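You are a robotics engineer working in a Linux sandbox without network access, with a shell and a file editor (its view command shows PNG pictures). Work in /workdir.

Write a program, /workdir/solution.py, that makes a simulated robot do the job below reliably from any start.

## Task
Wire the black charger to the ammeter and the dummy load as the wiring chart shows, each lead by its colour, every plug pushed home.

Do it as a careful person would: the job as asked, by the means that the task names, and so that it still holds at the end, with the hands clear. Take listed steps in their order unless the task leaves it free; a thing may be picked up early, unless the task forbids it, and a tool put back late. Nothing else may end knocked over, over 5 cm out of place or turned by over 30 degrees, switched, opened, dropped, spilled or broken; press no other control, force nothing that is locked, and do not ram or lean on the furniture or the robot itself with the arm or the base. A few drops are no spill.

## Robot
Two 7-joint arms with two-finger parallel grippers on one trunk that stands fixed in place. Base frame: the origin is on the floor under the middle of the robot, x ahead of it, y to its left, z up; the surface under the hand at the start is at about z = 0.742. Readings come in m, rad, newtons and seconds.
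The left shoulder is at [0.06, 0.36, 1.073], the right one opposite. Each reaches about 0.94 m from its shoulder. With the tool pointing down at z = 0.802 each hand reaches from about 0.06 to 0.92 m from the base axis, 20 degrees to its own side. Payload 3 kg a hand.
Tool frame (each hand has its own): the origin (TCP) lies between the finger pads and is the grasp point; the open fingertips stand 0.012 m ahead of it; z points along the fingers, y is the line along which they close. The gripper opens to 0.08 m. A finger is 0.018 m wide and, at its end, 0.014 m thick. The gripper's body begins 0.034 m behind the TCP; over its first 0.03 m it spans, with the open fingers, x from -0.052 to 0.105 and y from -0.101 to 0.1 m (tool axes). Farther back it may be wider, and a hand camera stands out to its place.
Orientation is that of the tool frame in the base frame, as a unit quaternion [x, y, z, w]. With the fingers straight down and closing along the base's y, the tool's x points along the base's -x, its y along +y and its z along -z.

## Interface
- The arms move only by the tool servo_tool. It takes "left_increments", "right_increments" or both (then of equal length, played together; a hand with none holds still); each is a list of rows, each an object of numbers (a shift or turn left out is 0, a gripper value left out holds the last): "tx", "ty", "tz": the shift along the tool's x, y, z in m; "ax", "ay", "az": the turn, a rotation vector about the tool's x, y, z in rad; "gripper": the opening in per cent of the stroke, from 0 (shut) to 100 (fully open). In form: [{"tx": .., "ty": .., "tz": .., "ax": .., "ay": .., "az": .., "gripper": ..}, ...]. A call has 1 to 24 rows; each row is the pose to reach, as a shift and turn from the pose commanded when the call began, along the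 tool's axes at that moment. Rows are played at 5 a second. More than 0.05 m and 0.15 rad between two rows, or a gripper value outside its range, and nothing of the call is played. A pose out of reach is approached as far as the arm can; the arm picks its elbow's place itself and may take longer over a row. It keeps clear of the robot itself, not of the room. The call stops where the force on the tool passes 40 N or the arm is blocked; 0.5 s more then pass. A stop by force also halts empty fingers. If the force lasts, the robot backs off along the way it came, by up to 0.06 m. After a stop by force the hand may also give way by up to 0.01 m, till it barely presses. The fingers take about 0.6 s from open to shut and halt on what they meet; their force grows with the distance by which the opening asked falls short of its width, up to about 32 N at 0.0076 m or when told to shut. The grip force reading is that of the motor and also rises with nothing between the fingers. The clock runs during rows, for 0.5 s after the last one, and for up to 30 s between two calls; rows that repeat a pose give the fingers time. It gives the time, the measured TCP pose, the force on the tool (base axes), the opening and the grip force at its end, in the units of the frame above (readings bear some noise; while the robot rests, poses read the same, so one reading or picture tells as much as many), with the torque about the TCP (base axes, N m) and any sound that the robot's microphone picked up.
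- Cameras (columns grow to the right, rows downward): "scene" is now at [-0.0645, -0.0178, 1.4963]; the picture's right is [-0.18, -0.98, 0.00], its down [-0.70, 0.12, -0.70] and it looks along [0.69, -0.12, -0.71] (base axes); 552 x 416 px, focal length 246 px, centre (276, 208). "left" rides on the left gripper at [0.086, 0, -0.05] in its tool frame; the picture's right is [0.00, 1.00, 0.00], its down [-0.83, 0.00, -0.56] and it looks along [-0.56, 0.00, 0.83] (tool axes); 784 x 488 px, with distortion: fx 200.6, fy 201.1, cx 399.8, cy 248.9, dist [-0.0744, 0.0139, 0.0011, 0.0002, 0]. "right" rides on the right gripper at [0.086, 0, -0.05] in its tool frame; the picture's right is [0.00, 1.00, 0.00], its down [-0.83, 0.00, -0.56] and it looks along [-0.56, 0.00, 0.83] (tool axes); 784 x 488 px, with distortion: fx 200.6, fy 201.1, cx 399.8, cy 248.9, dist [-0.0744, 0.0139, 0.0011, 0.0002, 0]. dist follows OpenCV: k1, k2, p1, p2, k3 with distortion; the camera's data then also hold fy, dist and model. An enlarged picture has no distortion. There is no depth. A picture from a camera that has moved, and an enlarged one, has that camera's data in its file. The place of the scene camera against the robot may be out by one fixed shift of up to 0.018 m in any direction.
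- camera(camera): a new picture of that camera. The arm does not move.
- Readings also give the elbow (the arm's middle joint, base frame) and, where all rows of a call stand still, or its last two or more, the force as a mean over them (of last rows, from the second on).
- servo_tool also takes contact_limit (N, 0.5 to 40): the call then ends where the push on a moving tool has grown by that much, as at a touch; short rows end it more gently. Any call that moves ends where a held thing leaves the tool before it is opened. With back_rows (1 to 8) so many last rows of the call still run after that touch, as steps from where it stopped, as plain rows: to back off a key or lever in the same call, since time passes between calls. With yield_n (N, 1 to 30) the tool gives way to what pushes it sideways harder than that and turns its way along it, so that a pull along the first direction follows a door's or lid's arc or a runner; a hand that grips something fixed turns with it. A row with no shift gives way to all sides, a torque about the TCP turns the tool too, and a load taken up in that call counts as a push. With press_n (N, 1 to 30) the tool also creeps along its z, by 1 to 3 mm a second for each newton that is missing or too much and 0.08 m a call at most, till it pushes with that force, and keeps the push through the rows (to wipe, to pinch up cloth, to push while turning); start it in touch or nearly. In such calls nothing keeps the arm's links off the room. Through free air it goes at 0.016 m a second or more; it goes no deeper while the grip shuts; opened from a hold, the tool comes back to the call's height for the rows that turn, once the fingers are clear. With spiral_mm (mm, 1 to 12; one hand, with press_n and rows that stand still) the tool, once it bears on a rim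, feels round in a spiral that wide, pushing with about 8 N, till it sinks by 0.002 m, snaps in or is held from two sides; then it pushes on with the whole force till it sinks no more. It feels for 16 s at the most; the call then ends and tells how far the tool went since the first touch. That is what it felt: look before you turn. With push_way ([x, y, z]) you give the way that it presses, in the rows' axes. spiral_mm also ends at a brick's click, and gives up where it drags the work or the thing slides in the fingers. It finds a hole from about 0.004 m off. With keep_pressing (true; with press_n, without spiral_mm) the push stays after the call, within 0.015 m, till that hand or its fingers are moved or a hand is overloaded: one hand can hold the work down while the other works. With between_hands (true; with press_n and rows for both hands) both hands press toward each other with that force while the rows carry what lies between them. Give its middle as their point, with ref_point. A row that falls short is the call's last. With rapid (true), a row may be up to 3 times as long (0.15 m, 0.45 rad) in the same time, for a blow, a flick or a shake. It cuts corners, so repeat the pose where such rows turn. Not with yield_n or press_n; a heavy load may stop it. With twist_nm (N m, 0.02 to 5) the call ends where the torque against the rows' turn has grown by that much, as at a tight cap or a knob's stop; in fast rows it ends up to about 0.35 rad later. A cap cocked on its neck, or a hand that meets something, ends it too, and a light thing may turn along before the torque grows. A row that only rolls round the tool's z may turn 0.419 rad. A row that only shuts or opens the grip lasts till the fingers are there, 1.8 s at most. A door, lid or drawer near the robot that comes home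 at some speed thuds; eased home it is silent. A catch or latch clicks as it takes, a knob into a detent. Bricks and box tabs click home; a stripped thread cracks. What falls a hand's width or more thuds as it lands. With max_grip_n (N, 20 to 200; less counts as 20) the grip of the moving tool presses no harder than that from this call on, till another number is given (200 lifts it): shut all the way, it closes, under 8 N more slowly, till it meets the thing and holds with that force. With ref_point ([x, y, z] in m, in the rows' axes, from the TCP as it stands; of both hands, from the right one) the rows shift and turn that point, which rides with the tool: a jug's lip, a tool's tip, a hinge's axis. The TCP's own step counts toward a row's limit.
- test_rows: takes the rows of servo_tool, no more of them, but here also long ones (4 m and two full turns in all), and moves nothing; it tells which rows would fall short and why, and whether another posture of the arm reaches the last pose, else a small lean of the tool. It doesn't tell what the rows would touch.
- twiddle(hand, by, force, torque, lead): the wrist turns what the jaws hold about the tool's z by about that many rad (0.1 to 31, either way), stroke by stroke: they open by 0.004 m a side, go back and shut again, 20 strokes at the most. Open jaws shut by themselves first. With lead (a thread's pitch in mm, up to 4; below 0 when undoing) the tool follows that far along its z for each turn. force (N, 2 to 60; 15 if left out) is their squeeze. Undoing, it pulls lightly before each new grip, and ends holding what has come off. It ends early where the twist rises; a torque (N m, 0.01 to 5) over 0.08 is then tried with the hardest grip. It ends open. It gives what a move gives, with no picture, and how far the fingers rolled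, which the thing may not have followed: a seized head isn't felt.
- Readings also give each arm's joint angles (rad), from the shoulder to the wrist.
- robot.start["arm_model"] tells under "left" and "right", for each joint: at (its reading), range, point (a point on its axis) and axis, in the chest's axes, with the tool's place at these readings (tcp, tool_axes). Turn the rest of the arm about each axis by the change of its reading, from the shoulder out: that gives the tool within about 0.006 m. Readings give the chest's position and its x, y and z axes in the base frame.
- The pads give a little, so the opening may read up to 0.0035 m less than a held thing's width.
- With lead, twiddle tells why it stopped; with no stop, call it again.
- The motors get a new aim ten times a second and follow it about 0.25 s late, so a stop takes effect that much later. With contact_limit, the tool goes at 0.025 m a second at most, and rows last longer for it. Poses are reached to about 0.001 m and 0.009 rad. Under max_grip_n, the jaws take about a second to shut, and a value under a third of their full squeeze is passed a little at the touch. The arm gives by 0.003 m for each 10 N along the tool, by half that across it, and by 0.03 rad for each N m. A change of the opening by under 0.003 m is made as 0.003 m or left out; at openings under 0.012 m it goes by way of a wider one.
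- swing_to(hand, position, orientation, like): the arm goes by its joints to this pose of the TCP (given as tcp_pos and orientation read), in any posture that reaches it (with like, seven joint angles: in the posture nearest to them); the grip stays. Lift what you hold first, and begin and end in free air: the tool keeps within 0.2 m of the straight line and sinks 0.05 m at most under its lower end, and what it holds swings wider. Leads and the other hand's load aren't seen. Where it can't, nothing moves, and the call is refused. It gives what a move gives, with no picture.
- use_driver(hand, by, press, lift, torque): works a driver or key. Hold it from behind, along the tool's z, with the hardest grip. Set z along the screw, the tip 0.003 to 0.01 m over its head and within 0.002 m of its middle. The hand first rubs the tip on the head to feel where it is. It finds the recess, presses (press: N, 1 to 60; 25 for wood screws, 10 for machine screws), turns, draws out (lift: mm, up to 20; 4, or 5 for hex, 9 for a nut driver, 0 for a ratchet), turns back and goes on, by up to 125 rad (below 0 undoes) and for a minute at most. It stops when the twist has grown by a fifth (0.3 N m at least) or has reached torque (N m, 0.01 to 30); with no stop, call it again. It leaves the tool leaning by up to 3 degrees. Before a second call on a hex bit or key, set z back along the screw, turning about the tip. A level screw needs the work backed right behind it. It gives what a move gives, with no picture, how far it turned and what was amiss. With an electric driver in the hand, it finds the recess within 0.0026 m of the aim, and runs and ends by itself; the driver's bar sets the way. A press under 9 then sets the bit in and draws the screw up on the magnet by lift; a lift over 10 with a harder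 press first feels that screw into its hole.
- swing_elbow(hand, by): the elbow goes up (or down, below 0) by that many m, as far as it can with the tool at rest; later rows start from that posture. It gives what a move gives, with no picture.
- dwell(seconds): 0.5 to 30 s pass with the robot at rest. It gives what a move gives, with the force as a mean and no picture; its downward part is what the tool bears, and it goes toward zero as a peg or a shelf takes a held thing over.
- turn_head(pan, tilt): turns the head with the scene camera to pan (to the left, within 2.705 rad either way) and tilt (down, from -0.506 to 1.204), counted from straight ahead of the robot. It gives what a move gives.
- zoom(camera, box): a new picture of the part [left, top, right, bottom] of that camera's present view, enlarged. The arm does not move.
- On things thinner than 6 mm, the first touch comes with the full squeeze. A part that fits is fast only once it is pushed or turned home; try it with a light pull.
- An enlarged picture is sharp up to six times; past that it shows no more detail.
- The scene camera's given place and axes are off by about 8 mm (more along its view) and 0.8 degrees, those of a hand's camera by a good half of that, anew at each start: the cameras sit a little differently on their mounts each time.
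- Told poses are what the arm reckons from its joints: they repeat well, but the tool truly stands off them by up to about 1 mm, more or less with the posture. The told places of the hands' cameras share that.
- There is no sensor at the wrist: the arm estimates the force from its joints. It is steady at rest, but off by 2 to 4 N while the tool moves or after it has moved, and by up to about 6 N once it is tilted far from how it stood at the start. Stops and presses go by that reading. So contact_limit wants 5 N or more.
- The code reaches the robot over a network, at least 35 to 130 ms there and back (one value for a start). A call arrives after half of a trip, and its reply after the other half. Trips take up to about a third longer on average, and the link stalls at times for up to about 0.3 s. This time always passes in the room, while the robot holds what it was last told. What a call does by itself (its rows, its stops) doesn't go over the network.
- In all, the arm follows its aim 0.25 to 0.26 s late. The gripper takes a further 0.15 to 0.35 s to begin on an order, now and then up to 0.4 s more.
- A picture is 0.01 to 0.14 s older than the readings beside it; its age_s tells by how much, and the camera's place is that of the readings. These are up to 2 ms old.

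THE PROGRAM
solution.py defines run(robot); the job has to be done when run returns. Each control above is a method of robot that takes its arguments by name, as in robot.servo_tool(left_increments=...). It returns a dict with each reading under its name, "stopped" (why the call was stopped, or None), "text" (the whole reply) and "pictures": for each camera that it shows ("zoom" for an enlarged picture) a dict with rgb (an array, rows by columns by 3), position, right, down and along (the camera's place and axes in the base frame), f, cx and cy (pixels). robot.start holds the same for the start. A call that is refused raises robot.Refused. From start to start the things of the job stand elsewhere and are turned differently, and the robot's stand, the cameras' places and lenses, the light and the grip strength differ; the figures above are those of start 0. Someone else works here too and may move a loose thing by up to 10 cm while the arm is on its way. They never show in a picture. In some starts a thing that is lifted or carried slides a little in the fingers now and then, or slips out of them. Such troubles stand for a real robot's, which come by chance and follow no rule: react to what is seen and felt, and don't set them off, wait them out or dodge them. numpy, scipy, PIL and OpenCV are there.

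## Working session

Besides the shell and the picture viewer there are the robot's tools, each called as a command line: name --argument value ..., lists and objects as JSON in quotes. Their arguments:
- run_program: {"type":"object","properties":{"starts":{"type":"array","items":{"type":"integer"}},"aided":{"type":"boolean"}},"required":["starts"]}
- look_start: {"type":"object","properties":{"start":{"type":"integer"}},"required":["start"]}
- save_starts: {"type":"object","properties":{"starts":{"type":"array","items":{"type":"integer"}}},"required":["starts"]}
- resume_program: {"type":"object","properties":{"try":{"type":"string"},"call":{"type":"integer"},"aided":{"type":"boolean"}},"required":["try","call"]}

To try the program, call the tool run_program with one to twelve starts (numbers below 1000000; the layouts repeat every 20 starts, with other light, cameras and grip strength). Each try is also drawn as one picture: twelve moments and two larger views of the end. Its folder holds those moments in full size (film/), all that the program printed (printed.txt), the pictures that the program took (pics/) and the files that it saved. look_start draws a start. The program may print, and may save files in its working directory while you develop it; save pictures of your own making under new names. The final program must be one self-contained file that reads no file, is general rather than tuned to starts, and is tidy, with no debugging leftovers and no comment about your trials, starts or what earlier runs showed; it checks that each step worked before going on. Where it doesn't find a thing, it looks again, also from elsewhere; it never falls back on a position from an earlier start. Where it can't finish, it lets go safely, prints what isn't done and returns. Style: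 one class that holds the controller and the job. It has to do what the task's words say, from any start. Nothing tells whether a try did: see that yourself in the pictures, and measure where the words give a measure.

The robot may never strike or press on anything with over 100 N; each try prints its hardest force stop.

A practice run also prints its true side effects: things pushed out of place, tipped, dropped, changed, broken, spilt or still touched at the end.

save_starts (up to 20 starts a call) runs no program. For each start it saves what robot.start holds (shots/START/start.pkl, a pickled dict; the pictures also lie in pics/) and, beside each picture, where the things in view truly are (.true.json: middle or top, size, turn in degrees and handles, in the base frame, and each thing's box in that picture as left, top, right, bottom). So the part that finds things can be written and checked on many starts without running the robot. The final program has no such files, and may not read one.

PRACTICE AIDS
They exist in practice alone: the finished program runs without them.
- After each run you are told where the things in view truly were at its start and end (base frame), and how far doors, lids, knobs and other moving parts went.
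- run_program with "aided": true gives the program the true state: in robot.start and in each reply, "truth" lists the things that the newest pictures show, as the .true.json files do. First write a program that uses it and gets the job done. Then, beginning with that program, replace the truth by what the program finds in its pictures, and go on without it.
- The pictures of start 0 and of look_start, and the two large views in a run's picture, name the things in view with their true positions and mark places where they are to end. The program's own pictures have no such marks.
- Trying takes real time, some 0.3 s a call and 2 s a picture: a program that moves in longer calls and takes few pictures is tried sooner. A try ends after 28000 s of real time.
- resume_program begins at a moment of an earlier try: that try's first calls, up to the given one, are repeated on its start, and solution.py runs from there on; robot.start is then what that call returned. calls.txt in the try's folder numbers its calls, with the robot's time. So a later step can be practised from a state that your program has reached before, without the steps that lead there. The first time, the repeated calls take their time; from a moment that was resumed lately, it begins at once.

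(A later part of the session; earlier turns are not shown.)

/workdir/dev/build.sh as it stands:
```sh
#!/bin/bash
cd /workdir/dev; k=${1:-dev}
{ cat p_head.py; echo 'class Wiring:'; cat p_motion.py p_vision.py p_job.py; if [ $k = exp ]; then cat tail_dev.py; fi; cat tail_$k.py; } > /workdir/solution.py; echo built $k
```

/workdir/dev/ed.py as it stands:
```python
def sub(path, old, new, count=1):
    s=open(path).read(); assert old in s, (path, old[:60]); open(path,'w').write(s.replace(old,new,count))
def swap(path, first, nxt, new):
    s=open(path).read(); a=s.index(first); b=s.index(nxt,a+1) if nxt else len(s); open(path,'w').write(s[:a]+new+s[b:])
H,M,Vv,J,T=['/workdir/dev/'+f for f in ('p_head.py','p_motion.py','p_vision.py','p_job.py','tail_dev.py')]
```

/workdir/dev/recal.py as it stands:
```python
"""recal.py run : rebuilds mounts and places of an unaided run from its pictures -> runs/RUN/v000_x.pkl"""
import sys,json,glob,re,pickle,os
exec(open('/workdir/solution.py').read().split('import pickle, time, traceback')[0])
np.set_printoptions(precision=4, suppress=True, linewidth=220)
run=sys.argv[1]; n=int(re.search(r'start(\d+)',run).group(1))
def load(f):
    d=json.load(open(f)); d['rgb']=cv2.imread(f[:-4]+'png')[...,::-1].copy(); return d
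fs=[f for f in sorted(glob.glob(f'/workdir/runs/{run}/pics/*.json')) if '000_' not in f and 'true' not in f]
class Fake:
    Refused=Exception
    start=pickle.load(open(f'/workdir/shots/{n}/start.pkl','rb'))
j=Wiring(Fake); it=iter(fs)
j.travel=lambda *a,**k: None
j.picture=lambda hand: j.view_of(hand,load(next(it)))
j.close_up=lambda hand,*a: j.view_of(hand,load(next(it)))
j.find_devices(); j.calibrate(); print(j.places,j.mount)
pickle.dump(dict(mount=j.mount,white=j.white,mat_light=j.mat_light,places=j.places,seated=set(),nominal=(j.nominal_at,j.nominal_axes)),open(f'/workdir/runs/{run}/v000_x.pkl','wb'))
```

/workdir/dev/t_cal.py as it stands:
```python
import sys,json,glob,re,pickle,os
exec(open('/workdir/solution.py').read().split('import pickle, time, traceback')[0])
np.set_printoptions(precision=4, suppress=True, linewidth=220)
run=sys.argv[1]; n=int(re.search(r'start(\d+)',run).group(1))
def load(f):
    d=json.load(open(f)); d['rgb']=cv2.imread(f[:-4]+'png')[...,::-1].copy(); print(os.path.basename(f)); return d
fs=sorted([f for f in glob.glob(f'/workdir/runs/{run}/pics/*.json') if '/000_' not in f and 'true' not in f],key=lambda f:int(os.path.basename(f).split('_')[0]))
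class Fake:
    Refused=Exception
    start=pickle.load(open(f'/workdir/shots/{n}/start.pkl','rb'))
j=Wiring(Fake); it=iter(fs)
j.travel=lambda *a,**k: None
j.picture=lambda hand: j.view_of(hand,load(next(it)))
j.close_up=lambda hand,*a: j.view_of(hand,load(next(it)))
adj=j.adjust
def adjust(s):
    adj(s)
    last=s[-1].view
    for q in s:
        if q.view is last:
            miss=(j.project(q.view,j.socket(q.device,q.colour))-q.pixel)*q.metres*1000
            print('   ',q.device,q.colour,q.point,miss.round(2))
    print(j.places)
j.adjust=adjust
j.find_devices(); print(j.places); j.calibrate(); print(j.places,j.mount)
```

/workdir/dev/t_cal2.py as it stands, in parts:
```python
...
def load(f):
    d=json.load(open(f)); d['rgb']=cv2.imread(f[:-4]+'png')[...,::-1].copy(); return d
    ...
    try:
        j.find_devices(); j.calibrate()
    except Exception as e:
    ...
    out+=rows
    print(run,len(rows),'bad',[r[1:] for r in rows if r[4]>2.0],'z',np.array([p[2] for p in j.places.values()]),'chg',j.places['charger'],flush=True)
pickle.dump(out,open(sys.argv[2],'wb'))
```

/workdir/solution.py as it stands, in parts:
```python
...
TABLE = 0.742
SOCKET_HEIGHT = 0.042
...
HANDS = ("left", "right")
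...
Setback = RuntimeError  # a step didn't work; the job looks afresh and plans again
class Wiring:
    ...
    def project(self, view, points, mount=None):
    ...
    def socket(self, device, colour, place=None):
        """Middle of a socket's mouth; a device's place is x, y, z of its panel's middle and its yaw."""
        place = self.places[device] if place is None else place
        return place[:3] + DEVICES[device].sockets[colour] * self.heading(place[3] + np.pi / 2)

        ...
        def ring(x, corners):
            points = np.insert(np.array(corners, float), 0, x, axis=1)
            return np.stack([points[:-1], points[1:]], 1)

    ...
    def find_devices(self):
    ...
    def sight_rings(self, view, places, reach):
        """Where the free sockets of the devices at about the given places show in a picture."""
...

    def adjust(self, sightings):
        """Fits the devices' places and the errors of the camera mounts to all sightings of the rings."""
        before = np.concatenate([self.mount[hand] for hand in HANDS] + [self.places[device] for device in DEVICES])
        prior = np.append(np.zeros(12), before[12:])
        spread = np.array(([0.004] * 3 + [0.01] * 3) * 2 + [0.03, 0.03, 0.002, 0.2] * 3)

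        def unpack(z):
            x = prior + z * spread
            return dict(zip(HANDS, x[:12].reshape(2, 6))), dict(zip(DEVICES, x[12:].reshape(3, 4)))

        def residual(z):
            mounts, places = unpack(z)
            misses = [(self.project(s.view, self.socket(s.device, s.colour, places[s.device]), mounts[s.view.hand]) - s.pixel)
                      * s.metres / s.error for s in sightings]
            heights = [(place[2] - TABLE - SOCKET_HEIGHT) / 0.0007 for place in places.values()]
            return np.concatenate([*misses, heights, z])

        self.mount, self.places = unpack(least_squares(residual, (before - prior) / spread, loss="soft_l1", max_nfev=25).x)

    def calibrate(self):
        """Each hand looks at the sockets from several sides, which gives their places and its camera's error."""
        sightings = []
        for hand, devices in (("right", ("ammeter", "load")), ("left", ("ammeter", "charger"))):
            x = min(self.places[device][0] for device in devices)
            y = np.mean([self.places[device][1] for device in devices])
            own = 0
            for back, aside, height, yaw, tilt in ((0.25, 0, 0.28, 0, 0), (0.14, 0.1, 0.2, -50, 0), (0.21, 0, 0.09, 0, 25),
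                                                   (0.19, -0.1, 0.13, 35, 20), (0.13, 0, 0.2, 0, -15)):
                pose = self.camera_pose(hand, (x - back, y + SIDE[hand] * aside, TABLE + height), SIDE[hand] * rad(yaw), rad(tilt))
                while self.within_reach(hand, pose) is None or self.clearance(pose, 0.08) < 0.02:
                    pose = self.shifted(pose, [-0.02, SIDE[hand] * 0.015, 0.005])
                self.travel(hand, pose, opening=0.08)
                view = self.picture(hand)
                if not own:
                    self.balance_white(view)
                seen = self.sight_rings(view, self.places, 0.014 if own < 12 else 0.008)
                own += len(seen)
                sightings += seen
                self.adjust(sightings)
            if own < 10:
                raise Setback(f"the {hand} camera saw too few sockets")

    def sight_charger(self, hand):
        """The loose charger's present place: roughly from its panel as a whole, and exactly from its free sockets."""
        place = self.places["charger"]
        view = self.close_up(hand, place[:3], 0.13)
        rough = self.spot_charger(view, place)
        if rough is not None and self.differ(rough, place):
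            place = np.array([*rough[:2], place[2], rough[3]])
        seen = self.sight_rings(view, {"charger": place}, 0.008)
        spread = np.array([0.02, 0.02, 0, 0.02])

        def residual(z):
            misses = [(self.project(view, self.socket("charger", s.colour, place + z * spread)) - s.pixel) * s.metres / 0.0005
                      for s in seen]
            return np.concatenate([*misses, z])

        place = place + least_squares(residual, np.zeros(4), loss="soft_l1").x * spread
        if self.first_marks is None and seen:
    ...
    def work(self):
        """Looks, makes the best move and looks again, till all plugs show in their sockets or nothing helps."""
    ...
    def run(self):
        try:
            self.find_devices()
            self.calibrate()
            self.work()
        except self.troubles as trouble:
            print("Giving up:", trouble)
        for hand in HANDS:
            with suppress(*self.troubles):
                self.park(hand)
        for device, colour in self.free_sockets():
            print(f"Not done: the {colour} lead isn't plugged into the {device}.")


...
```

```bash
cd /workdir; python3 - <<'E'
import pickle,numpy as np
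r=pickle.load(open('/tmp/a1.pkl','rb'))+pickle.load(open('/tmp/a2.pkl','rb'))
r=[x for x in r if '118' not in x[0]]
for d in ('charger','ammeter','load'):
  for c in ('red','green','yellow','black'):
    t=np.array([x[5] for x in r if x[2]==d and x[3]==c and x[4]<3])
    if len(t): print(d,c,len(t),np.percentile(t,[0,1,5,50,95,99,100]))
m=np.array([x[4] for x in r]); print(np.percentile(m,[50,90,99]))
import collections
for d in ('charger','ammeter','load'):
    c=collections.Counter(x[0] for x in r if x[2]==d and x[4]<2); print(d,sorted(c.values()))
    c=collections.defaultdict(set)
    for x in r:
        if x[2]==d and x[4]<2: c[x[0]].add(x[1])
    print(d,sorted(len(v) for v in c.values()))
print([x for x in r if x[3]!='black' and x[5]<0.3])
E
sed -n '/def sight_charger/,/def differ/p' dev/p_job.py >/dev/null; grep -n "sight_charger" dev/p_*.py
```

```text
charger red 366 [0.     0.053  0.4525 1.     1.     1.     1.    ]
charger green 252 [0.     0.     0.12   0.7    0.9445 0.9949 1.    ]
charger black 217 [0.16   0.17   0.19   0.28   0.41   0.4984 0.53  ]
ammeter red 334 [0.    0.    0.04  0.675 1.    1.    1.   ]
ammeter yellow 326 [0.07  0.1   0.18  0.645 1.    1.    1.   ]
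load green 235 [0.     0.     0.     0.48   0.812  0.9966 1.    ]
load yellow 355 [0.    0.    0.207 0.79  1.    1.    1.   ]
load black 262 [0.19   0.21   0.2505 0.455  0.8395 0.88   0.93  ]
[0.26   0.55   1.3544]
charger [10, 11, 16, 16, 17, 17, 17, 17, 18, 18, 18, 18, 18, 18, 18, 18, 19, 19, 19, 19, 19, 19, 20, 20, 20, 20, 20, 20, 20, 21, 21, 21, 21, 22, 22, 23, 23, 23, 23, 23, 23, 23, 24]
charger [6, 7, 8, 8, 8, 8, 8, 8, 8, 8, 8, 8, 8, 8, 9, 9, 9, 9, 9, 9, 9, 9, 10, 10, 10, 10, 10, 10, 10, 10, 10, 10, 10, 10, 10, 10, 10, 10, 10, 10, 10, 10, 10]
ammeter [13, 14, 14, 14, 14, 14, 14, 15, 15, 15, 15, 15, 15, 15, 15, 15, 15, 15, 15, 15, 15, 15, 15, 15, 16, 16, 16, 16, 16, 16, 16, 16, 16, 16, 16, 16, 16, 16, 16, 16, 16, 16, 17]
ammeter [7, 8, 8, 8, 8, 9, 9, 9, 9, 9, 9, 9, 9, 9, 9, 9, 9, 9, 10, 10, 10, 10, 10, 10, 10, 10, 10, 10, 10, 10, 10, 10, 10, 10, 10, 10, 10, 10, 10, 10, 10, 10, 10]
load [16, 18, 18, 18, 18, 18, 18, 18, 18, 18, 18, 18, 18, 18, 19, 19, 19, 19, 19, 19, 19, 20, 20, 20, 20, 20, 20, 20, 20, 20, 20, 20, 21, 21, 21, 22, 22, 22, 23, 24, 24, 24, 25]
load [8, 8, 8, 8, 8, 8, 8, 8, 8, 8, 8, 8, 8, 8, 8, 8, 8, 8, 8, 8, 8, 8, 8, 8, 8, 8, 8, 9, 9, 9, 9, 9, 9, 9, 9, 10, 10, 10, 10, 10, 10, 10, 10]
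[('052_start111', 1, 'load', 'green', np.float64(0.39), 0.2, np.float64(1.77)), ('052_start111', 2, 'ammeter', 'red', np.float64(0.37), 0.25, np.float64(1.48)), ('052_start111', 2, 'load', 'yellow', np.float64(0.33), 0.26, np.float64(1.06)), ('052_start111', 2, 'load', 'green', np.float64(0.21), 0.0, np.float64(1.02)), ('052_start111', 6, 'charger', 'green', np.float64(0.78), 0.05, np.float64(1.94)), ('052_start111', 6, 'charger', 'red', np.float64(0.82), 0.06, np.float64(1.76)), ('052_start111', 6, 'ammeter', 'red', np.float64(0.15), 0.0, np.float64(1.75)), ('052_start111', 6, 'ammeter', 'yellow', np.float64(0.31), 0.1, np.float64(1.81)), ('052_start111', 6, 'load', 'yellow', np.float64(0.29), 0.0, np.float64(2.04)), ('052_start112', 2, 'ammeter', 'red', np.float64(0.33), 0.13, np.float64(1.48)), ('052_start112', 2, 'load', 'green', np.float64(0.32), 0.19, np.float64(1.04)), ('052_start112', 6, 'ammeter', 'red', np.float64(0.16), 0.21, np.float64(1.74)), ('052_start112', 6, 'load', 'green', np.float64(0.32), 0.23, np.float64(2.13)), ('052_start113', 1, 'charger', 'green', np.float64(0.14), 0.0, np.float64(2.45)), ('052_start113', 1, 'ammeter', 'red', np.float64(0.23), 0.0, np.float64(1.82)), ('052_start113', 1, 'ammeter', 'yellow', np.float64(0.3), 0.09, np.float64(1.76)), ('052_start113', 1, 'load', 'yellow', np.float64(0.1), 0.03, np.float64(1.74)), ('052_start113', 1, 'load', 'green', np.float64(0.66), 0.0, np.float64(1.77)), ('052_start113', 2, 'charger', 'green', np.float64(0.46), 0.0, np.float64(2.34)), ('052_start113', 2, 'charger', 'red', np.float64(7.22), 0.0, np.float64(2.02)), ('052_start113', 2, 'ammeter', 'red', np.float64(0.45), 0.0, np.float64(1.49)), ('052_start113', 2, 'ammeter', 'yellow', np.float64(0.41), 0.1, np.float64(1.33)), ('052_start113', 2, 'load',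 'yellow', np.float64(0.13), 0.02, np.float64(1.08)), ('052_start113', 2, 'load', 'green', np.float64(0.48), 0.08, np.float64(1.05)), ('052_start113', 6, 'load', 'green', np.float64(0.75), 0.27, np.float64(2.15)), ('052_start114', 6, 'ammeter', 'red', np.float64(0.31), 0.01, np.float64(1.85)), ('052_start114', 6, 'ammeter', 'yellow', np.float64(0.26), 0.1, np.float64(1.9)), ('052_start114', 6, 'load', 'green', np.float64(0.83), 0.0, np.float64(2.21)), ('052_start115', 1, 'ammeter', 'red', np.float64(0.14), 0.27, np.float64(1.81)), ('052_start115', 2, 'ammeter', 'red', np.float64(0.03), 0.16, np.float64(1.49)), ('052_start115', 2, 'load', 'green', np.float64(0.35), 0.25, np.float64(1.06)), ('052_start117', 1, 'load', 'green', np.float64(0.3), 0.27, np.float64(1.77)), ('052_start117', 2, 'ammeter', 'red', np.float64(0.73), 0.15, np.float64(1.49)), ('052_start117', 2, 'load', 'green', np.float64(0.47), 0.28, np.float64(1.06)), ('052_start117', 6, 'ammeter', 'red', np.float64(0.52), 0.12, np.float64(1.91)), ('052_start117', 6, 'ammeter', 'yellow', np.float64(0.47), 0.26, np.float64(1.96)), ('052_start117', 6, 'load', 'green', np.float64(0.48), 0.13, np.float64(2.29)), ('052_start121', 1, 'ammeter', 'red', np.float64(0.04), 0.22, np.float64(1.81)), ('052_start121', 1, 'load', 'green', np.float64(0.36), 0.28, np.float64(1.78)), ('052_start121', 2, 'ammeter', 'red', np.float64(0.08), 0.2, np.float64(1.48)), ('052_start121', 2, 'load', 'green', np.float64(0.19), 0.07, np.float64(1.05)), ('052_start121', 6, 'charger', 'green', np.float64(0.17), 0.2, np.float64(1.82)), ('052_start121', 6, 'charger', 'red', np.float64(0.26), 0.21, np.float64(1.76)), ('052_start121', 6, 'ammeter', 'red', np.float64(0.15), 0.01, np.float64(1.77)), ('052_start121', 6, 'ammeter', 'yellow', np.float64(0.04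), 0.11, np.float64(1.83)), ('052_start121', 6, 'load', 'yellow', np.float64(0.17), 0.0, np.float64(2.06)), ('052_start121', 6, 'load', 'green', np.float64(0.13), 0.0, np.float64(2.18)), ('052_start122', 1, 'charger', 'green', np.float64(0.44), 0.26, np.float64(2.31)), ('052_start122', 1, 'ammeter', 'red', np.float64(0.23), 0.21, np.float64(1.81)), ('052_start122', 2, 'ammeter', 'red', np.float64(0.19), 0.11, np.float64(1.49)), ('052_start122', 6, 'load', 'green', np.float64(0.66), 0.22, np.float64(2.18)), ('052_start125', 1, 'charger', 'green', np.float64(0.3), 0.0, np.float64(2.3)), ('052_start125', 1, 'charger', 'red', np.float64(0.28), 0.02, np.float64(2.05)), ('052_start125', 1, 'ammeter', 'red', np.float64(0.06), 0.0, np.float64(1.81)), ('052_start125', 1, 'ammeter', 'yellow', np.float64(0.17), 0.09, np.float64(1.75)), ('052_start125', 1, 'load', 'yellow', np.float64(0.18), 0.0, np.float64(1.74)), ('052_start125', 1, 'load', 'green', np.float64(0.32), 0.0, np.float64(1.78)), ('052_start125', 2, 'ammeter', 'red', np.float64(0.47), 0.0, np.float64(1.51)), ('052_start125', 2, 'ammeter', 'yellow', np.float64(0.39), 0.13, np.float64(1.35)), ('052_start125', 2, 'load', 'yellow', np.float64(0.21), 0.04, np.float64(1.12)), ('052_start125', 2, 'load', 'green', np.float64(0.34), 0.04, np.float64(1.08)), ('052_start125', 6, 'ammeter', 'red', np.float64(0.26), 0.22, np.float64(1.75)), ('052_start125', 6, 'load', 'yellow', np.float64(0.51), 0.27, np.float64(2.03)), ('052_start125', 6, 'load', 'green', np.float64(0.38), 0.06, np.float64(2.16)), ('052_start137', 1, 'charger', 'green', np.float64(0.31), 0.03, np.float64(2.2)), ('052_start137', 1, 'charger', 'red', np.float64(0.14), 0.04, np.float64(1.97)), ('052_start137', 1, 'ammeter', 'red', np.float64(0.02), 0.01, np.float64(1.82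)), ('052_start137', 1, 'ammeter', 'yellow', np.float64(0.27), 0.16, np.float64(1.76)), ('052_start137', 1, 'load', 'yellow', np.float64(0.21), 0.19, np.float64(1.74)), ('052_start137', 1, 'load', 'green', np.float64(0.3), 0.09, np.float64(1.78)), ('052_start137', 6, 'ammeter', 'red', np.float64(0.37), 0.26, np.float64(1.91)), ('052_start137', 6, 'load', 'green', np.float64(0.31), 0.15, np.float64(2.29)), ('047_start40', 1, 'charger', 'green', np.float64(0.27), 0.26, np.float64(2.3)), ('047_start40', 1, 'ammeter', 'red', np.float64(0.17), 0.21, np.float64(1.81)), ('047_start40', 6, 'ammeter', 'red', np.float64(0.16), 0.11, np.float64(1.74)), ('047_start40', 6, 'ammeter', 'yellow', np.float64(0.2), 0.2, np.float64(1.8)), ('047_start40', 6, 'load', 'yellow', np.float64(0.62), 0.24, np.float64(2.02)), ('047_start40', 6, 'load', 'green', np.float64(1.04), 0.1, np.float64(2.15)), ('047_start43', 2, 'load', 'green', np.float64(0.26), 0.2, np.float64(1.08)), ('047_start43', 6, 'ammeter', 'red', np.float64(0.07), 0.27, np.float64(1.88)), ('047_start43', 6, 'load', 'green', np.float64(0.37), 0.27, np.float64(2.25)), ('047_start44', 1, 'charger', 'green', np.float64(0.64), 0.02, np.float64(2.28)), ('047_start44', 1, 'ammeter', 'red', np.float64(0.57), 0.04, np.float64(1.82)), ('047_start44', 1, 'ammeter', 'yellow', np.float64(0.25), 0.23, np.float64(1.76)), ('047_start44', 6, 'load', 'green', np.float64(0.51), 0.03, np.float64(2.12)), ('047_start45', 1, 'ammeter', 'red', np.float64(0.29), 0.25, np.float64(1.8)), ('047_start45', 1, 'load', 'green', np.float64(0.47), 0.17, np.float64(1.77)), ('047_start45', 2, 'ammeter', 'red', np.float64(0.51), 0.29, np.float64(1.51)), ('047_start45', 6, 'load', 'green', np.float64(0.51), 0.24, np.float64(2.16)), ('047_start46', 1, 'load', 'green',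 np.float64(0.19), 0.18, np.float64(1.77)), ('047_start46', 2, 'ammeter', 'red', np.float64(0.09), 0.12, np.float64(1.5)), ('047_start46', 2, 'ammeter', 'yellow', np.float64(0.4), 0.27, np.float64(1.34)), ('047_start46', 2, 'load', 'yellow', np.float64(0.07), 0.27, np.float64(1.1)), ('047_start46', 2, 'load', 'green', np.float64(0.18), 0.14, np.float64(1.06)), ('047_start46', 6, 'charger', 'green', np.float64(0.17), 0.17, np.float64(1.84)), ('047_start46', 6, 'charger', 'red', np.float64(0.38), 0.16, np.float64(1.74)), ('047_start46', 6, 'ammeter', 'red', np.float64(0.19), 0.0, np.float64(1.85)), ('047_start46', 6, 'ammeter', 'yellow', np.float64(0.39), 0.11, np.float64(1.9)), ('047_start46', 6, 'load', 'yellow', np.float64(0.35), 0.0, np.float64(2.11)), ('047_start46', 6, 'load', 'green', np.float64(0.4), 0.0, np.float64(2.23)), ('047_start47', 1, 'ammeter', 'red', np.float64(0.28), 0.27, np.float64(1.81)), ('047_start47', 1, 'load', 'green', np.float64(0.28), 0.13, np.float64(1.79)), ('047_start47', 2, 'ammeter', 'red', np.float64(0.08), 0.1, np.float64(1.48)), ('047_start47', 2, 'ammeter', 'yellow', np.float64(0.1), 0.24, np.float64(1.32)), ('047_start47', 2, 'load', 'yellow', np.float64(0.07), 0.21, np.float64(1.07)), ('047_start47', 2, 'load', 'green', np.float64(0.13), 0.05, np.float64(1.04)), ('047_start47', 6, 'ammeter', 'red', np.float64(0.29), 0.18, np.float64(1.74)), ('047_start47', 6, 'ammeter', 'yellow', np.float64(0.2), 0.22, np.float64(1.8)), ('047_start47', 6, 'load', 'yellow', np.float64(0.39), 0.01, np.float64(2.02)), ('047_start47', 6, 'load', 'green', np.float64(0.26), 0.0, np.float64(2.15)), ('047_start49', 1, 'ammeter', 'red', np.float64(0.26), 0.2, np.float64(1.81)), ('047_start49', 1, 'load', 'green', np.float64(0.16), 0.16, np.float64(1.77)), ('047_start49',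 2, 'ammeter', 'red', np.float64(0.22), 0.18, np.float64(1.5)), ('047_start49', 6, 'charger', 'green', np.float64(0.2), 0.12, np.float64(1.82)), ('047_start49', 6, 'ammeter', 'red', np.float64(0.26), 0.19, np.float64(1.78)), ('047_start49', 6, 'load', 'green', np.float64(0.35), 0.15, np.float64(2.19)), ('047_start50', 1, 'charger', 'green', np.float64(0.31), 0.12, np.float64(2.27)), ('047_start50', 1, 'ammeter', 'red', np.float64(0.28), 0.07, np.float64(1.81)), ('047_start50', 1, 'ammeter', 'yellow', np.float64(0.35), 0.26, np.float64(1.75)), ('047_start50', 1, 'load', 'green', np.float64(0.5), 0.17, np.float64(1.77)), ('047_start50', 2, 'ammeter', 'red', np.float64(0.64), 0.07, np.float64(1.46)), ('047_start50', 6, 'load', 'green', np.float64(0.25), 0.22, np.float64(2.13)), ('047_start54', 2, 'ammeter', 'red', np.float64(0.23), 0.27, np.float64(1.48)), ('047_start54', 2, 'load', 'green', np.float64(0.04), 0.2, np.float64(1.03)), ('047_start54', 6, 'charger', 'green', np.float64(0.38), 0.06, np.float64(1.78)), ('047_start54', 6, 'charger', 'red', np.float64(0.39), 0.17, np.float64(1.77)), ('047_start54', 6, 'ammeter', 'red', np.float64(0.12), 0.01, np.float64(1.85)), ('047_start54', 6, 'ammeter', 'yellow', np.float64(0.24), 0.18, np.float64(1.9)), ('047_start54', 6, 'load', 'green', np.float64(0.32), 0.09, np.float64(2.22)), ('047_start55', 2, 'ammeter', 'red', np.float64(0.05), 0.22, np.float64(1.49)), ('047_start55', 6, 'charger', 'green', np.float64(0.11), 0.02, np.float64(1.85)), ('047_start55', 6, 'charger', 'red', np.float64(0.38), 0.1, np.float64(1.82)), ('047_start55', 6, 'ammeter', 'red', np.float64(0.32), 0.04, np.float64(1.74)), ('047_start55', 6, 'ammeter', 'yellow', np.float64(0.13), 0.21, np.float64(1.79)), ('047_start55', 6, 'load', 'yellow', np.float64(0.4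), 0.23, np.float64(2.01)), ('047_start55', 6, 'load', 'green', np.float64(0.71), 0.12, np.float64(2.13)), ('047_start58', 1, 'charger', 'green', np.float64(0.56), 0.16, np.float64(2.41)), ('047_start58', 1, 'ammeter', 'red', np.float64(0.2), 0.1, np.float64(1.82)), ('047_start58', 1, 'load', 'green', np.float64(0.4), 0.23, np.float64(1.78)), ('047_start58', 2, 'ammeter', 'red', np.float64(0.17), 0.01, np.float64(1.48)), ('047_start58', 2, 'ammeter', 'yellow', np.float64(0.03), 0.14, np.float64(1.32)), ('047_start58', 2, 'load', 'green', np.float64(0.15), 0.15, np.float64(1.05)), ('047_start77', 2, 'ammeter', 'red', np.float64(0.5), 0.17, np.float64(1.48)), ('047_start77', 6, 'ammeter', 'red', np.float64(0.37), 0.12, np.float64(1.91)), ('047_start77', 6, 'ammeter', 'yellow', np.float64(0.34), 0.25, np.float64(1.96)), ('047_start77', 6, 'load', 'green', np.float64(0.3), 0.01, np.float64(2.29)), ('048_start100', 1, 'ammeter', 'red', np.float64(0.21), 0.2, np.float64(1.81)), ('048_start100', 1, 'load', 'green', np.float64(0.16), 0.29, np.float64(1.77)), ('048_start100', 2, 'charger', 'green', np.float64(0.61), 0.29, np.float64(2.25)), ('048_start100', 2, 'ammeter', 'red', np.float64(0.24), 0.07, np.float64(1.49)), ('048_start100', 2, 'load', 'green', np.float64(0.19), 0.16, np.float64(1.04)), ('048_start101', 1, 'ammeter', 'red', np.float64(0.25), 0.09, np.float64(1.81)), ('048_start101', 1, 'ammeter', 'yellow', np.float64(0.32), 0.2, np.float64(1.75)), ('048_start101', 1, 'load', 'yellow', np.float64(0.23), 0.03, np.float64(1.73)), ('048_start101', 1, 'load', 'green', np.float64(0.07), 0.0, np.float64(1.78)), ('048_start101', 2, 'charger', 'red', np.float64(22.44), 0.0, np.float64(1.9)), ('048_start101', 2, 'ammeter', 'red', np.float64(0.19), 0.0, np.float64(1.48)), ('048_start101',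 2, 'ammeter', 'yellow', np.float64(0.25), 0.11, np.float64(1.32)), ('048_start101', 2, 'load', 'yellow', np.float64(0.21), 0.01, np.float64(1.08)), ('048_start101', 2, 'load', 'green', np.float64(0.09), 0.0, np.float64(1.05)), ('048_start101', 6, 'load', 'yellow', np.float64(0.08), 0.27, np.float64(2.05)), ('048_start101', 6, 'load', 'green', np.float64(0.31), 0.07, np.float64(2.18)), ('048_start102', 1, 'ammeter', 'red', np.float64(0.27), 0.21, np.float64(1.81)), ('048_start102', 1, 'load', 'green', np.float64(0.27), 0.15, np.float64(1.78)), ('048_start102', 6, 'load', 'green', np.float64(0.22), 0.21, np.float64(2.18)), ('048_start103', 1, 'charger', 'green', np.float64(0.63), 0.16, np.float64(2.16)), ('048_start103', 2, 'load', 'green', np.float64(0.19), 0.25, np.float64(1.06)), ('048_start103', 6, 'charger', 'green', np.float64(0.03), 0.08, np.float64(1.8)), ('048_start103', 6, 'charger', 'red', np.float64(0.2), 0.04, np.float64(1.76)), ('048_start103', 6, 'ammeter', 'red', np.float64(0.21), 0.0, np.float64(1.88)), ('048_start103', 6, 'ammeter', 'yellow', np.float64(0.24), 0.07, np.float64(1.93)), ('048_start103', 6, 'load', 'green', np.float64(0.22), 0.0, np.float64(2.25)), ('048_start104', 1, 'charger', 'green', np.float64(0.42), 0.17, np.float64(2.27)), ('048_start104', 1, 'ammeter', 'red', np.float64(0.29), 0.11, np.float64(1.82)), ('048_start104', 1, 'ammeter', 'yellow', np.float64(0.29), 0.28, np.float64(1.76)), ('048_start104', 1, 'load', 'green', np.float64(0.23), 0.2, np.float64(1.78)), ('048_start104', 6, 'load', 'green', np.float64(0.24), 0.17, np.float64(2.14)), ('048_start105', 1, 'charger', 'green', np.float64(0.19), 0.07, np.float64(2.35)), ('048_start105', 1, 'charger', 'red', np.float64(0.24), 0.13, np.float64(2.1)), ('048_start105', 1, 'ammeter', 'red',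 np.float64(0.28), 0.0, np.float64(1.82)), ('048_start105', 1, 'ammeter', 'yellow', np.float64(0.2), 0.12, np.float64(1.75)), ('048_start105', 1, 'load', 'yellow', np.float64(0.09), 0.04, np.float64(1.74)), ('048_start105', 1, 'load', 'green', np.float64(0.22), 0.0, np.float64(1.78)), ('048_start105', 6, 'charger', 'red', np.float64(14.07), 0.15, np.float64(1.78)), ('048_start105', 6, 'ammeter', 'red', np.float64(0.22), 0.04, np.float64(1.75)), ('048_start105', 6, 'ammeter', 'yellow', np.float64(0.28), 0.16, np.float64(1.81)), ('048_start105', 6, 'load', 'yellow', np.float64(0.53), 0.09, np.float64(2.03)), ('048_start105', 6, 'load', 'green', np.float64(0.3), 0.0, np.float64(2.16)), ('048_start106', 6, 'ammeter', 'red', np.float64(0.08), 0.28, np.float64(1.85)), ('048_start106', 6, 'load', 'green', np.float64(0.47), 0.12, np.float64(2.23)), ('048_start108', 2, 'load', 'green', np.float64(0.06), 0.27, np.float64(1.06)), ('048_start108', 6, 'ammeter', 'red', np.float64(0.24), 0.29, np.float64(1.96)), ('048_start109', 1, 'charger', 'green', np.float64(0.56), 0.19, np.float64(2.28)), ('048_start109', 1, 'ammeter', 'red', np.float64(0.25), 0.08, np.float64(1.81)), ('048_start109', 1, 'ammeter', 'yellow', np.float64(0.42), 0.22, np.float64(1.75)), ('048_start109', 1, 'load', 'yellow', np.float64(0.43), 0.2, np.float64(1.74)), ('048_start109', 1, 'load', 'green', np.float64(0.28), 0.08, np.float64(1.77)), ('048_start109', 2, 'ammeter', 'red', np.float64(0.15), 0.21, np.float64(1.5)), ('048_start109', 2, 'load', 'green', np.float64(0.48), 0.17, np.float64(1.08)), ('048_start109', 6, 'ammeter', 'red', np.float64(0.18), 0.09, np.float64(1.77)), ('048_start109', 6, 'ammeter', 'yellow', np.float64(0.15), 0.18, np.float64(1.83)), ('048_start109', 6, 'load', 'yellow', np.float64(0.33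), 0.07, np.float64(2.06)), ('048_start109', 6, 'load', 'green', np.float64(0.25), 0.01, np.float64(2.19)), ('048_start110', 1, 'ammeter', 'red', np.float64(0.08), 0.28, np.float64(1.81)), ('048_start110', 1, 'load', 'green', np.float64(0.32), 0.22, np.float64(1.78)), ('048_start110', 2, 'load', 'green', np.float64(0.24), 0.22, np.float64(1.05)), ('048_start110', 6, 'ammeter', 'red', np.float64(0.13), 0.11, np.float64(1.75)), ('048_start110', 6, 'ammeter', 'yellow', np.float64(0.2), 0.19, np.float64(1.8)), ('048_start110', 6, 'load', 'yellow', np.float64(0.22), 0.12, np.float64(2.01)), ('048_start110', 6, 'load', 'green', np.float64(0.32), 0.0, np.float64(2.13)), ('048_start119', 1, 'charger', 'green', np.float64(0.16), 0.26, np.float64(2.26)), ('048_start119', 1, 'ammeter', 'red', np.float64(0.1), 0.19, np.float64(1.81)), ('048_start119', 1, 'load', 'green', np.float64(0.1), 0.17, np.float64(1.77)), ('048_start119', 2, 'charger', 'red', np.float64(14.35), 0.0, np.float64(1.88)), ('048_start119', 2, 'ammeter', 'red', np.float64(0.11), 0.2, np.float64(1.49)), ('048_start119', 2, 'load', 'yellow', np.float64(0.16), 0.29, np.float64(1.1)), ('048_start119', 2, 'load', 'green', np.float64(0.15), 0.03, np.float64(1.06)), ('048_start119', 6, 'ammeter', 'red', np.float64(0.19), 0.28, np.float64(1.74)), ('048_start119', 6, 'load', 'green', np.float64(0.28), 0.14, np.float64(2.13)), ('041_start41', 1, 'charger', 'green', np.float64(0.34), 0.0, np.float64(2.29)), ('041_start41', 1, 'charger', 'red', np.float64(0.21), 0.19, np.float64(2.05)), ('041_start41', 1, 'ammeter', 'red', np.float64(0.08), 0.18, np.float64(1.81)), ('041_start41', 1, 'load', 'green', np.float64(0.22), 0.22, np.float64(1.78)), ('041_start41', 6, 'charger', 'green', np.float64(0.18), 0.2, np.float64(1.82)), ('041_start41',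 6, 'ammeter', 'red', np.float64(0.36), 0.13, np.float64(1.77)), ('041_start41', 6, 'ammeter', 'yellow', np.float64(0.22), 0.25, np.float64(1.83)), ('041_start41', 6, 'load', 'yellow', np.float64(0.08), 0.26, np.float64(2.05)), ('041_start41', 6, 'load', 'green', np.float64(0.13), 0.09, np.float64(2.18)), ('041_start42', 1, 'charger', 'green', np.float64(0.41), 0.28, np.float64(2.27)), ('041_start42', 1, 'ammeter', 'red', np.float64(0.33), 0.17, np.float64(1.8)), ('041_start42', 1, 'load', 'green', np.float64(0.55), 0.27, np.float64(1.78)), ('041_start42', 6, 'charger', 'green', np.float64(0.13), 0.14, np.float64(1.84)), ('041_start42', 6, 'charger', 'red', np.float64(0.18), 0.21, np.float64(1.74)), ('041_start42', 6, 'ammeter', 'red', np.float64(0.24), 0.01, np.float64(1.77)), ('041_start42', 6, 'ammeter', 'yellow', np.float64(0.26), 0.16, np.float64(1.83)), ('041_start42', 6, 'load', 'yellow', np.float64(0.42), 0.08, np.float64(2.06)), ('041_start42', 6, 'load', 'green', np.float64(0.35), 0.01, np.float64(2.19)), ('041_start51', 1, 'charger', 'red', np.float64(0.4), 0.29, np.float64(2.07)), ('041_start51', 1, 'ammeter', 'red', np.float64(0.04), 0.12, np.float64(1.81)), ('041_start51', 1, 'load', 'green', np.float64(0.18), 0.23, np.float64(1.78)), ('041_start51', 2, 'ammeter', 'red', np.float64(0.18), 0.29, np.float64(1.49)), ('041_start51', 6, 'load', 'green', np.float64(0.4), 0.27, np.float64(2.17)), ('041_start52', 1, 'charger', 'green', np.float64(0.37), 0.13, np.float64(2.19)), ('041_start52', 1, 'ammeter', 'red', np.float64(0.14), 0.06, np.float64(1.8)), ('041_start52', 1, 'ammeter', 'yellow', np.float64(0.2), 0.22, np.float64(1.75)), ('041_start52', 1, 'load', 'yellow', np.float64(0.17), 0.26, np.float64(1.73)), ('041_start52', 1, 'load', 'green', np.float64(0.44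), 0.14, np.float64(1.77)), ('041_start52', 2, 'ammeter', 'red', np.float64(0.11), 0.08, np.float64(1.52)), ('041_start52', 2, 'ammeter', 'yellow', np.float64(0.07), 0.29, np.float64(1.36)), ('041_start52', 2, 'load', 'green', np.float64(0.14), 0.25, np.float64(1.09)), ('041_start53', 1, 'load', 'green', np.float64(0.28), 0.25, np.float64(1.78)), ('041_start53', 2, 'charger', 'red', np.float64(10.76), 0.0, np.float64(2.02)), ('041_start53', 2, 'load', 'green', np.float64(0.21), 0.21, np.float64(1.09)), ('041_start53', 6, 'ammeter', 'red', np.float64(0.14), 0.17, np.float64(1.74)), ('041_start53', 6, 'load', 'green', np.float64(0.27), 0.24, np.float64(2.15)), ('041_start56', 1, 'charger', 'green', np.float64(0.36), 0.0, np.float64(2.17)), ('041_start56', 1, 'charger', 'red', np.float64(0.44), 0.0, np.float64(1.96)), ('041_start56', 1, 'ammeter', 'red', np.float64(0.13), 0.0, np.float64(1.81)), ('041_start56', 1, 'ammeter', 'yellow', np.float64(0.08), 0.12, np.float64(1.75)), ('041_start56', 1, 'load', 'yellow', np.float64(0.21), 0.0, np.float64(1.74)), ('041_start56', 1, 'load', 'green', np.float64(0.16), 0.0, np.float64(1.78)), ('041_start56', 2, 'ammeter', 'red', np.float64(0.14), 0.05, np.float64(1.45)), ('041_start56', 2, 'ammeter', 'yellow', np.float64(0.06), 0.23, np.float64(1.28)), ('041_start56', 2, 'load', 'green', np.float64(0.25), 0.28, np.float64(1.0)), ('041_start56', 6, 'ammeter', 'red', np.float64(0.08), 0.22, np.float64(1.94)), ('041_start56', 6, 'load', 'green', np.float64(0.44), 0.04, np.float64(2.32)), ('041_start57', 1, 'ammeter', 'red', np.float64(0.18), 0.23, np.float64(1.81)), ('041_start57', 2, 'ammeter', 'red', np.float64(0.02), 0.2, np.float64(1.49)), ('041_start57', 6, 'load', 'green', np.float64(0.28), 0.28, np.float64(2.29))]
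dev/p_job.py:90:    def sight_charger(self, hand):
dev/p_job.py:126:        self.places["charger"] = self.sight_charger(hand)
dev/p_job.py:696:        before, seen = self.places["charger"], self.sight_charger(hand)
```

```bash
cd /workdir; sed -n '/def travel/,/def unwind/p' dev/p_motion.py | head -90; grep -n "def park" -A16 dev/p_motion.py; sed -n 690,705p dev/p_job.py
```

```text
    def travel(self, hand, goal, opening=None, step=0.04):
        """Takes a hand to a pose, with the other hand out of its way."""
        self.park(HANDS[1 - HANDS.index(hand)])
        width = round(max(self.opening(hand), opening or 0), 3)
        self.move(hand, *self.route(self.here(hand), goal, width), opening=opening, step=step)

    def park(self, hand):
        """Takes a hand to its own side."""
        self.unwind(hand)
        goal, now = np.array([0.36, SIDE[hand] * 0.52, 1.05, 0, 0, 0]), self.here(hand)
        if np.abs(now - goal).max() > 0.02:
            self.move(hand, self.raised(now, max(now[2], TABLE + 0.15)), goal, step=0.048)

    def unwind(self, hand):
256:    def park(self, hand):
257-        """Takes a hand to its own side."""
258-        self.unwind(hand)
259-        goal, now = np.array([0.36, SIDE[hand] * 0.52, 1.05, 0, 0, 0]), self.here(hand)
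260-        if np.abs(now - goal).max() > 0.02:
261-            self.move(hand, self.raised(now, max(now[2], TABLE + 0.15)), goal, step=0.048)
262-
263-    def unwind(self, hand):
264-        """The arm's joints wind up as it works. If they have, it lifts the hand and swings into an easy posture.
265-        A wrist that has turned over only lets the hand rise if the fingers lean well forward."""
266-        for outward in np.arange(6) * 0.04:
267-            joints = np.abs(self.reading[hand + "_joint angles"])
268-            if max(joints[2], joints[4]) < 1.0:
269-                return
270-            now = self.here(hand)
271-            high = np.array([min(now[0], 0.44), now[1], 1.05, now[3], rad(50) if joints[4] > 1.5 else now[4], now[5]])
272-            with suppress(Setback):
        snapped = self.snapped()
        self.ease(hand, rest)
        return snapped and depth() - before > SNAP_JUMP

    def follow_charger(self, hand):
        """Notes where the charger now stands if it has shifted; it is a setback if it has gone far."""
        before, seen = self.places["charger"], self.sight_charger(hand)
        if self.differ(seen, before):
            self.places["charger"] = seen
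        if np.linalg.norm((seen - before)[:2]) > 0.025:
            raise Setback("the charger has been moved")

    def line_up(self, hand, seat, steep):
        """Brings a held plug's pin to just before its socket. Coming down steeply, the plug presses a cable
        that hangs across the panel out of the way, rather than trapping it there."""
        ahead = self.heading(seat[3])
```

```bash
cd /workdir/dev; python3 - <<'E'
from ed import *
sub(J,'''    def adjust(self, sightings):''','''    def agreeing(self, sightings):
        """The sightings that lie off their expected places as another one does, since lettering can pass for a ring."""
        offsets = [s.point - self.socket(s.device, s.colour) for s in sightings]
        return [s for s, own in zip(sightings, offsets) if sum(np.linalg.norm(own - other) < 0.004 for other in offsets) > 1]

    def adjust(self, sightings):''')
sub(J,'''    def calibrate(self):''','''    def calibrate(self, farther):''')
sub(J,'''            x = min(self.places[device][0] for device in devices)
''','''            x = min(self.places[device][0] for device in devices) - farther
''')
sub(J,'''                seen = self.sight_rings(view, self.places, 0.014 if own < 12 else 0.008)
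''','''                seen = self.agreeing(self.sight_rings(view, self.places, 0.014 if own < 12 else 0.008))
''')
sub(J,'''                raise Setback(f"the {hand} camera saw too few sockets")
''','''                raise Setback(f"the {hand} camera saw too few sockets")
        for device, place in self.places.items():
            misses = [np.linalg.norm(self.project(s.view, self.socket(device, s.colour)) - s.pixel) * s.metres
                      for s in sightings if s.device == device]
            if len(misses) < 4 or np.median(misses) > 0.0015 or abs(place[2] - TABLE - SOCKET_HEIGHT) > 0.003:
                raise Setback(f"the sightings of the {device} don't agree")

    def survey(self):
        """Finds the devices and measures their places. If that fails, it begins afresh from other viewpoints."""
        for farther in (0, 0.02, -0.015, 0.035):
            self.places, self.mount = {}, {hand: np.zeros(6) for hand in HANDS}
            try:
                self.find_devices()
                return self.calibrate(farther)
            except self.troubles as trouble:
                print("Trying again:", trouble)
        raise Setback("the devices' places couldn't be measured")
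''')
sub(J,'''            self.find_devices()
            self.calibrate()
            self.work()''','''            self.survey()
            self.work()''')
E
cd /workdir; dev/build.sh final; sed -i 's/j.calibrate()/j.calibrate(0)/' dev/t_cal2.py dev/t_cal.py dev/recal.py
sed -i "s/'bad',\[r\[1:\] for r in rows if r\[4\]>2.0\]/'bad',[(r[1],r[2],r[3],float(r[4])) for r in rows if r[4]>2.0],'n',[sum(r[2]==d for r in rows) for d in DEVICES],'med',[float(np.median([r[4] for r in rows if r[2]==d]).round(2)) for d in DEVICES]/" dev/t_cal2.py
(python3 dev/t_cal2.py solution.py /tmp/b1.pkl runs/052_* runs/047_* > /tmp/b1.txt &  python3 dev/t_cal2.py solution.py /tmp/b2.pkl runs/048_* runs/041_* > /tmp/b2.txt; wait); cat /tmp/b1.txt /tmp/b2.txt; grep -n "def route" -A22 dev/p_*.py | head -50; grep -n "def free_sockets" -A6 dev/p_*.py
```

```text
built final
052_start111 40 bad [] n [10, 14, 16] med [0.28, 0.28, 0.29] z [0.7838 0.7839 0.7838] chg [ 0.6726  0.1047  0.7838 -0.2672]
052_start112 56 bad [] n [23, 15, 18] med [0.59, 0.32, 0.36] z [0.7845 0.7842 0.7837] chg [0.7235 0.2747 0.7845 0.3551]
052_start113 56 bad [] n [23, 15, 18] med [0.47, 0.21, 0.54] z [0.784  0.7839 0.7836] chg [0.7097 0.1925 0.784  0.1571]
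052_start114 56 bad [] n [20, 17, 19] med [0.48, 0.25, 0.35] z [0.7843 0.784  0.7841] chg [0.6224 0.1231 0.7843 0.2498]
052_start115 56 bad [] n [23, 15, 18] med [0.29, 0.25, 0.42] z [0.7846 0.7843 0.7839] chg [0.7212 0.1308 0.7846 0.1971]
052_start116 58 bad [] n [21, 15, 22] med [0.31, 0.24, 0.3] z [0.7839 0.7842 0.7845] chg [0.6545 0.1503 0.7839 0.3239]
052_start117 60 bad [] n [20, 16, 24] med [0.3, 0.28, 0.35] z [0.7836 0.7836 0.7836] chg [0.6612 0.198  0.7836 0.227 ]
052_start118 47 bad [] n [15, 12, 20] med [0.29, 0.15, 0.26] z [0.7838 0.784  0.7842] chg [ 0.5851  0.1521  0.7838 -0.0291]
052_start121 52 bad [] n [19, 15, 18] med [0.29, 0.12, 0.24] z [0.7832 0.7834 0.7838] chg [0.6978 0.0995 0.7832 0.1282]
052_start122 49 bad [(9, 'ammeter', 'red', 2.07)] n [17, 15, 17] med [0.25, 0.16, 0.35] z [0.7841 0.784  0.7841] chg [ 0.6484  0.2029  0.7841 -0.0028]
052_start125 49 bad [] n [17, 14, 18] med [0.44, 0.18, 0.25] z [0.7838 0.7838 0.784 ] chg [0.6166 0.1454 0.7838 0.0276]
052_start137 57 bad [] n [18, 15, 24] med [0.28, 0.18, 0.16] z [0.7837 0.7839 0.784 ] chg [0.661  0.1986 0.7837 0.2342]
047_start40 58 bad [] n [23, 16, 19] med [0.25, 0.18, 0.47] z [0.7838 0.7838 0.7841] chg [0.7661 0.0892 0.7838 0.2054]
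047_start43 57 bad [] n [20, 16, 21] med [0.27, 0.14, 0.26] z [0.7836 0.7837 0.784 ] chg [0.6684 0.1377 0.7836 0.1682]
047_start44 56 bad [(3, 'charger', 'green', 2.86), (3, 'charger', 'black', 2.45), (3, 'charger', 'red', 2.12)] n [20, 16, 20] med [0.62, 0.3, 0.32] z [0.7852 0.785  0.7846] chg [0.5738 0.0784 0.7852 0.2301]
047_start45 55 bad [] n [19, 16, 20] med [0.31, 0.23, 0.44] z [0.784  0.7836 0.7832] chg [0.6165 0.1449 0.784  0.0223]
047_start46 54 bad [] n [16, 15, 23] med [0.2, 0.17, 0.25] z [0.7845 0.7843 0.7841] chg [0.5779 0.2405 0.7845 0.0057]
047_start47 50 bad [(10, 'ammeter', 'red', 2.39)] n [18, 14, 18] med [0.26, 0.18, 0.29] z [0.7838 0.7838 0.7838] chg [0.7327 0.1927 0.7838 0.056 ]
047_start49 53 bad [] n [21, 14, 18] med [0.36, 0.22, 0.3] z [0.784  0.7839 0.784 ] chg [0.6971 0.3079 0.784  0.1662]
047_start50 56 bad [] n [20, 16, 20] med [0.39, 0.25, 0.38] z [0.7839 0.7839 0.7837] chg [0.6741 0.2285 0.7839 0.2371]
047_start54 56 bad [] n [21, 16, 19] med [0.28, 0.23, 0.27] z [0.7838 0.7838 0.7838] chg [0.6238 0.1228 0.7838 0.25  ]
047_start55 56 bad [] n [23, 15, 18] med [0.25, 0.13, 0.2] z [0.7838 0.7837 0.7839] chg [0.7213 0.1299 0.7838 0.1969]
047_start58 53 bad [] n [18, 15, 20] med [0.38, 0.23, 0.38] z [0.7842 0.7841 0.784 ] chg [ 0.5855  0.1525  0.7842 -0.0289]
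047_start77 54 bad [] n [18, 15, 21] med [0.21, 0.17, 0.22] z [0.7837 0.7837 0.7837] chg [0.6615 0.198  0.7837 0.2281]
048_start100 55 bad [] n [22, 15, 18] med [0.33, 0.21, 0.19] z [0.7841 0.784  0.7837] chg [0.7659 0.0897 0.7841 0.201 ]
048_start101 55 bad [] n [19, 16, 20] med [0.2, 0.17, 0.23] z [0.7838 0.7837 0.7836] chg [0.698  0.0996 0.7838 0.1247]
048_start102 53 bad [] n [17, 16, 20] med [0.33, 0.16, 0.19] z [0.784 0.784 0.784] chg [ 0.6483  0.2028  0.784  -0.003 ]
048_start103 56 bad [] n [19, 16, 21] med [0.34, 0.22, 0.26] z [0.7837 0.784  0.7844] chg [0.6692 0.1361 0.7837 0.1683]
048_start104 59 bad [] n [23, 16, 20] med [0.31, 0.29, 0.38] z [0.7842 0.7839 0.7836] chg [0.5714 0.0781 0.7842 0.2367]
048_start105 53 bad [] n [17, 16, 20] med [0.24, 0.19, 0.21] z [0.7839 0.7838 0.7837] chg [0.6169 0.1446 0.7839 0.0265]
048_start106 52 bad [] n [17, 16, 19] med [0.43, 0.26, 0.31] z [0.7844 0.7844 0.7841] chg [0.5778 0.2397 0.7844 0.0069]
048_start107 56 bad [] n [20, 16, 20] med [0.2, 0.21, 0.28] z [0.7839 0.7837 0.7834] chg [0.7326 0.1926 0.7839 0.0521]
048_start108 59 bad [(9, 'ammeter', 'red', 2.11)] n [18, 16, 25] med [0.23, 0.24, 0.22] z [0.784 0.784 0.784] chg [0.5978 0.2384 0.784  0.0693]
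048_start109 52 bad [] n [20, 14, 18] med [0.31, 0.28, 0.42] z [0.785  0.7845 0.7842] chg [0.6985 0.3087 0.785  0.163 ]
048_start110 55 bad [] n [22, 15, 18] med [0.18, 0.15, 0.32] z [0.7845 0.7843 0.7842] chg [0.6733 0.2286 0.7845 0.2386]
048_start119 56 bad [] n [20, 16, 20] med [0.28, 0.16, 0.15] z [0.7844 0.7842 0.784 ] chg [0.6783 0.1754 0.7844 0.2434]
041_start41 51 bad [(10, 'ammeter', 'red', 2.02)] n [18, 15, 18] med [0.16, 0.25, 0.16] z [0.7839 0.7839 0.7839] chg [0.699  0.0997 0.7839 0.1226]
041_start42 51 bad [] n [18, 15, 18] med [0.26, 0.24, 0.32] z [0.7835 0.7835 0.7836] chg [ 0.6483  0.2028  0.7835 -0.0015]
041_start48 52 bad [] n [16, 15, 21] med [0.21, 0.22, 0.36] z [0.784  0.7837 0.7837] chg [0.5976 0.2378 0.784  0.0677]
041_start51 41 bad [] n [10, 14, 17] med [0.34, 0.2, 0.2] z [0.7834 0.7837 0.7842] chg [ 0.6726  0.1048  0.7834 -0.2635]
041_start52 57 bad [] n [23, 15, 19] med [0.26, 0.18, 0.22] z [0.7841 0.7839 0.7839] chg [0.7237 0.2745 0.7841 0.3574]
041_start53 60 bad [] n [24, 16, 20] med [0.34, 0.18, 0.24] z [0.7837 0.784  0.7844] chg [0.7097 0.1912 0.7837 0.1573]
041_start56 59 bad [] n [19, 16, 24] med [0.23, 0.1, 0.22] z [0.7841 0.7839 0.7837] chg [0.6548 0.1505 0.7841 0.3209]
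041_start57 55 bad [] n [18, 15, 22] med [0.24, 0.17, 0.21] z [0.7837 0.7836 0.7836] chg [0.6619 0.198  0.7837 0.2271]
dev/p_motion.py:242:    def route(self, start, goal, opening):
dev/p_motion.py-243-        """Poses that lead from start to goal: up, across at the lowest free height, and down."""
dev/p_motion.py-244-        for height in (0.075, 0.10, 0.13, 0.17):
dev/p_motion.py-245-            a, b = (self.raised(pose, max(pose[2], TABLE + height)) for pose in (start, goal))
dev/p_motion.py-246-            if all(self.clearance(pose, opening) > 0.012 for pose in self.between([a, b], 0.02, 0.15)[:-1]):
dev/p_motion.py-247-                break
dev/p_motion.py-248-        return [a, b, goal]
dev/p_motion.py-249-
dev/p_motion.py-250-    def travel(self, hand, goal, opening=None, step=0.04):
dev/p_motion.py-251-        """Takes a hand to a pose, with the other hand out of its way."""
dev/p_motion.py-252-        self.park(HANDS[1 - HANDS.index(hand)])
dev/p_motion.py-253-        width = round(max(self.opening(hand), opening or 0), 3)
dev/p_motion.py-254-        self.move(hand, *self.route(self.here(hand), goal, width), opening=opening, step=step)
dev/p_motion.py-255-
dev/p_motion.py-256-    def park(self, hand):
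dev/p_motion.py-257-        """Takes a hand to its own side."""
dev/p_motion.py-258-        self.unwind(hand)
dev/p_motion.py-259-        goal, now = np.array([0.36, SIDE[hand] * 0.52, 1.05, 0, 0, 0]), self.here(hand)
dev/p_motion.py-260-        if np.abs(now - goal).max() > 0.02:
dev/p_motion.py-261-            self.move(hand, self.raised(now, max(now[2], TABLE + 0.15)), goal, step=0.048)
dev/p_motion.py-262-
dev/p_motion.py-263-    def unwind(self, hand):
dev/p_motion.py-264-        """The arm's joints wind up as it works. If they have, it lifts the hand and swings into an easy posture.
dev/p_motion.py:215:    def free_sockets(self, colour=None):
dev/p_motion.py-216-        return [(device, c) for c in CHART for device in CHART[c] if (device, c) not in self.seated and colour in (None, c)]
dev/p_motion.py-217-
dev/p_motion.py-218-    def seated_plug(self, device, colour):
dev/p_motion.py-219-        return Rec(colour=colour, at=self.socket(device, colour), yaw=self.places[device][3])
dev/p_motion.py-220-
dev/p_motion.py-221-    def beyond_leads(self, pose, margin=0.0):
```

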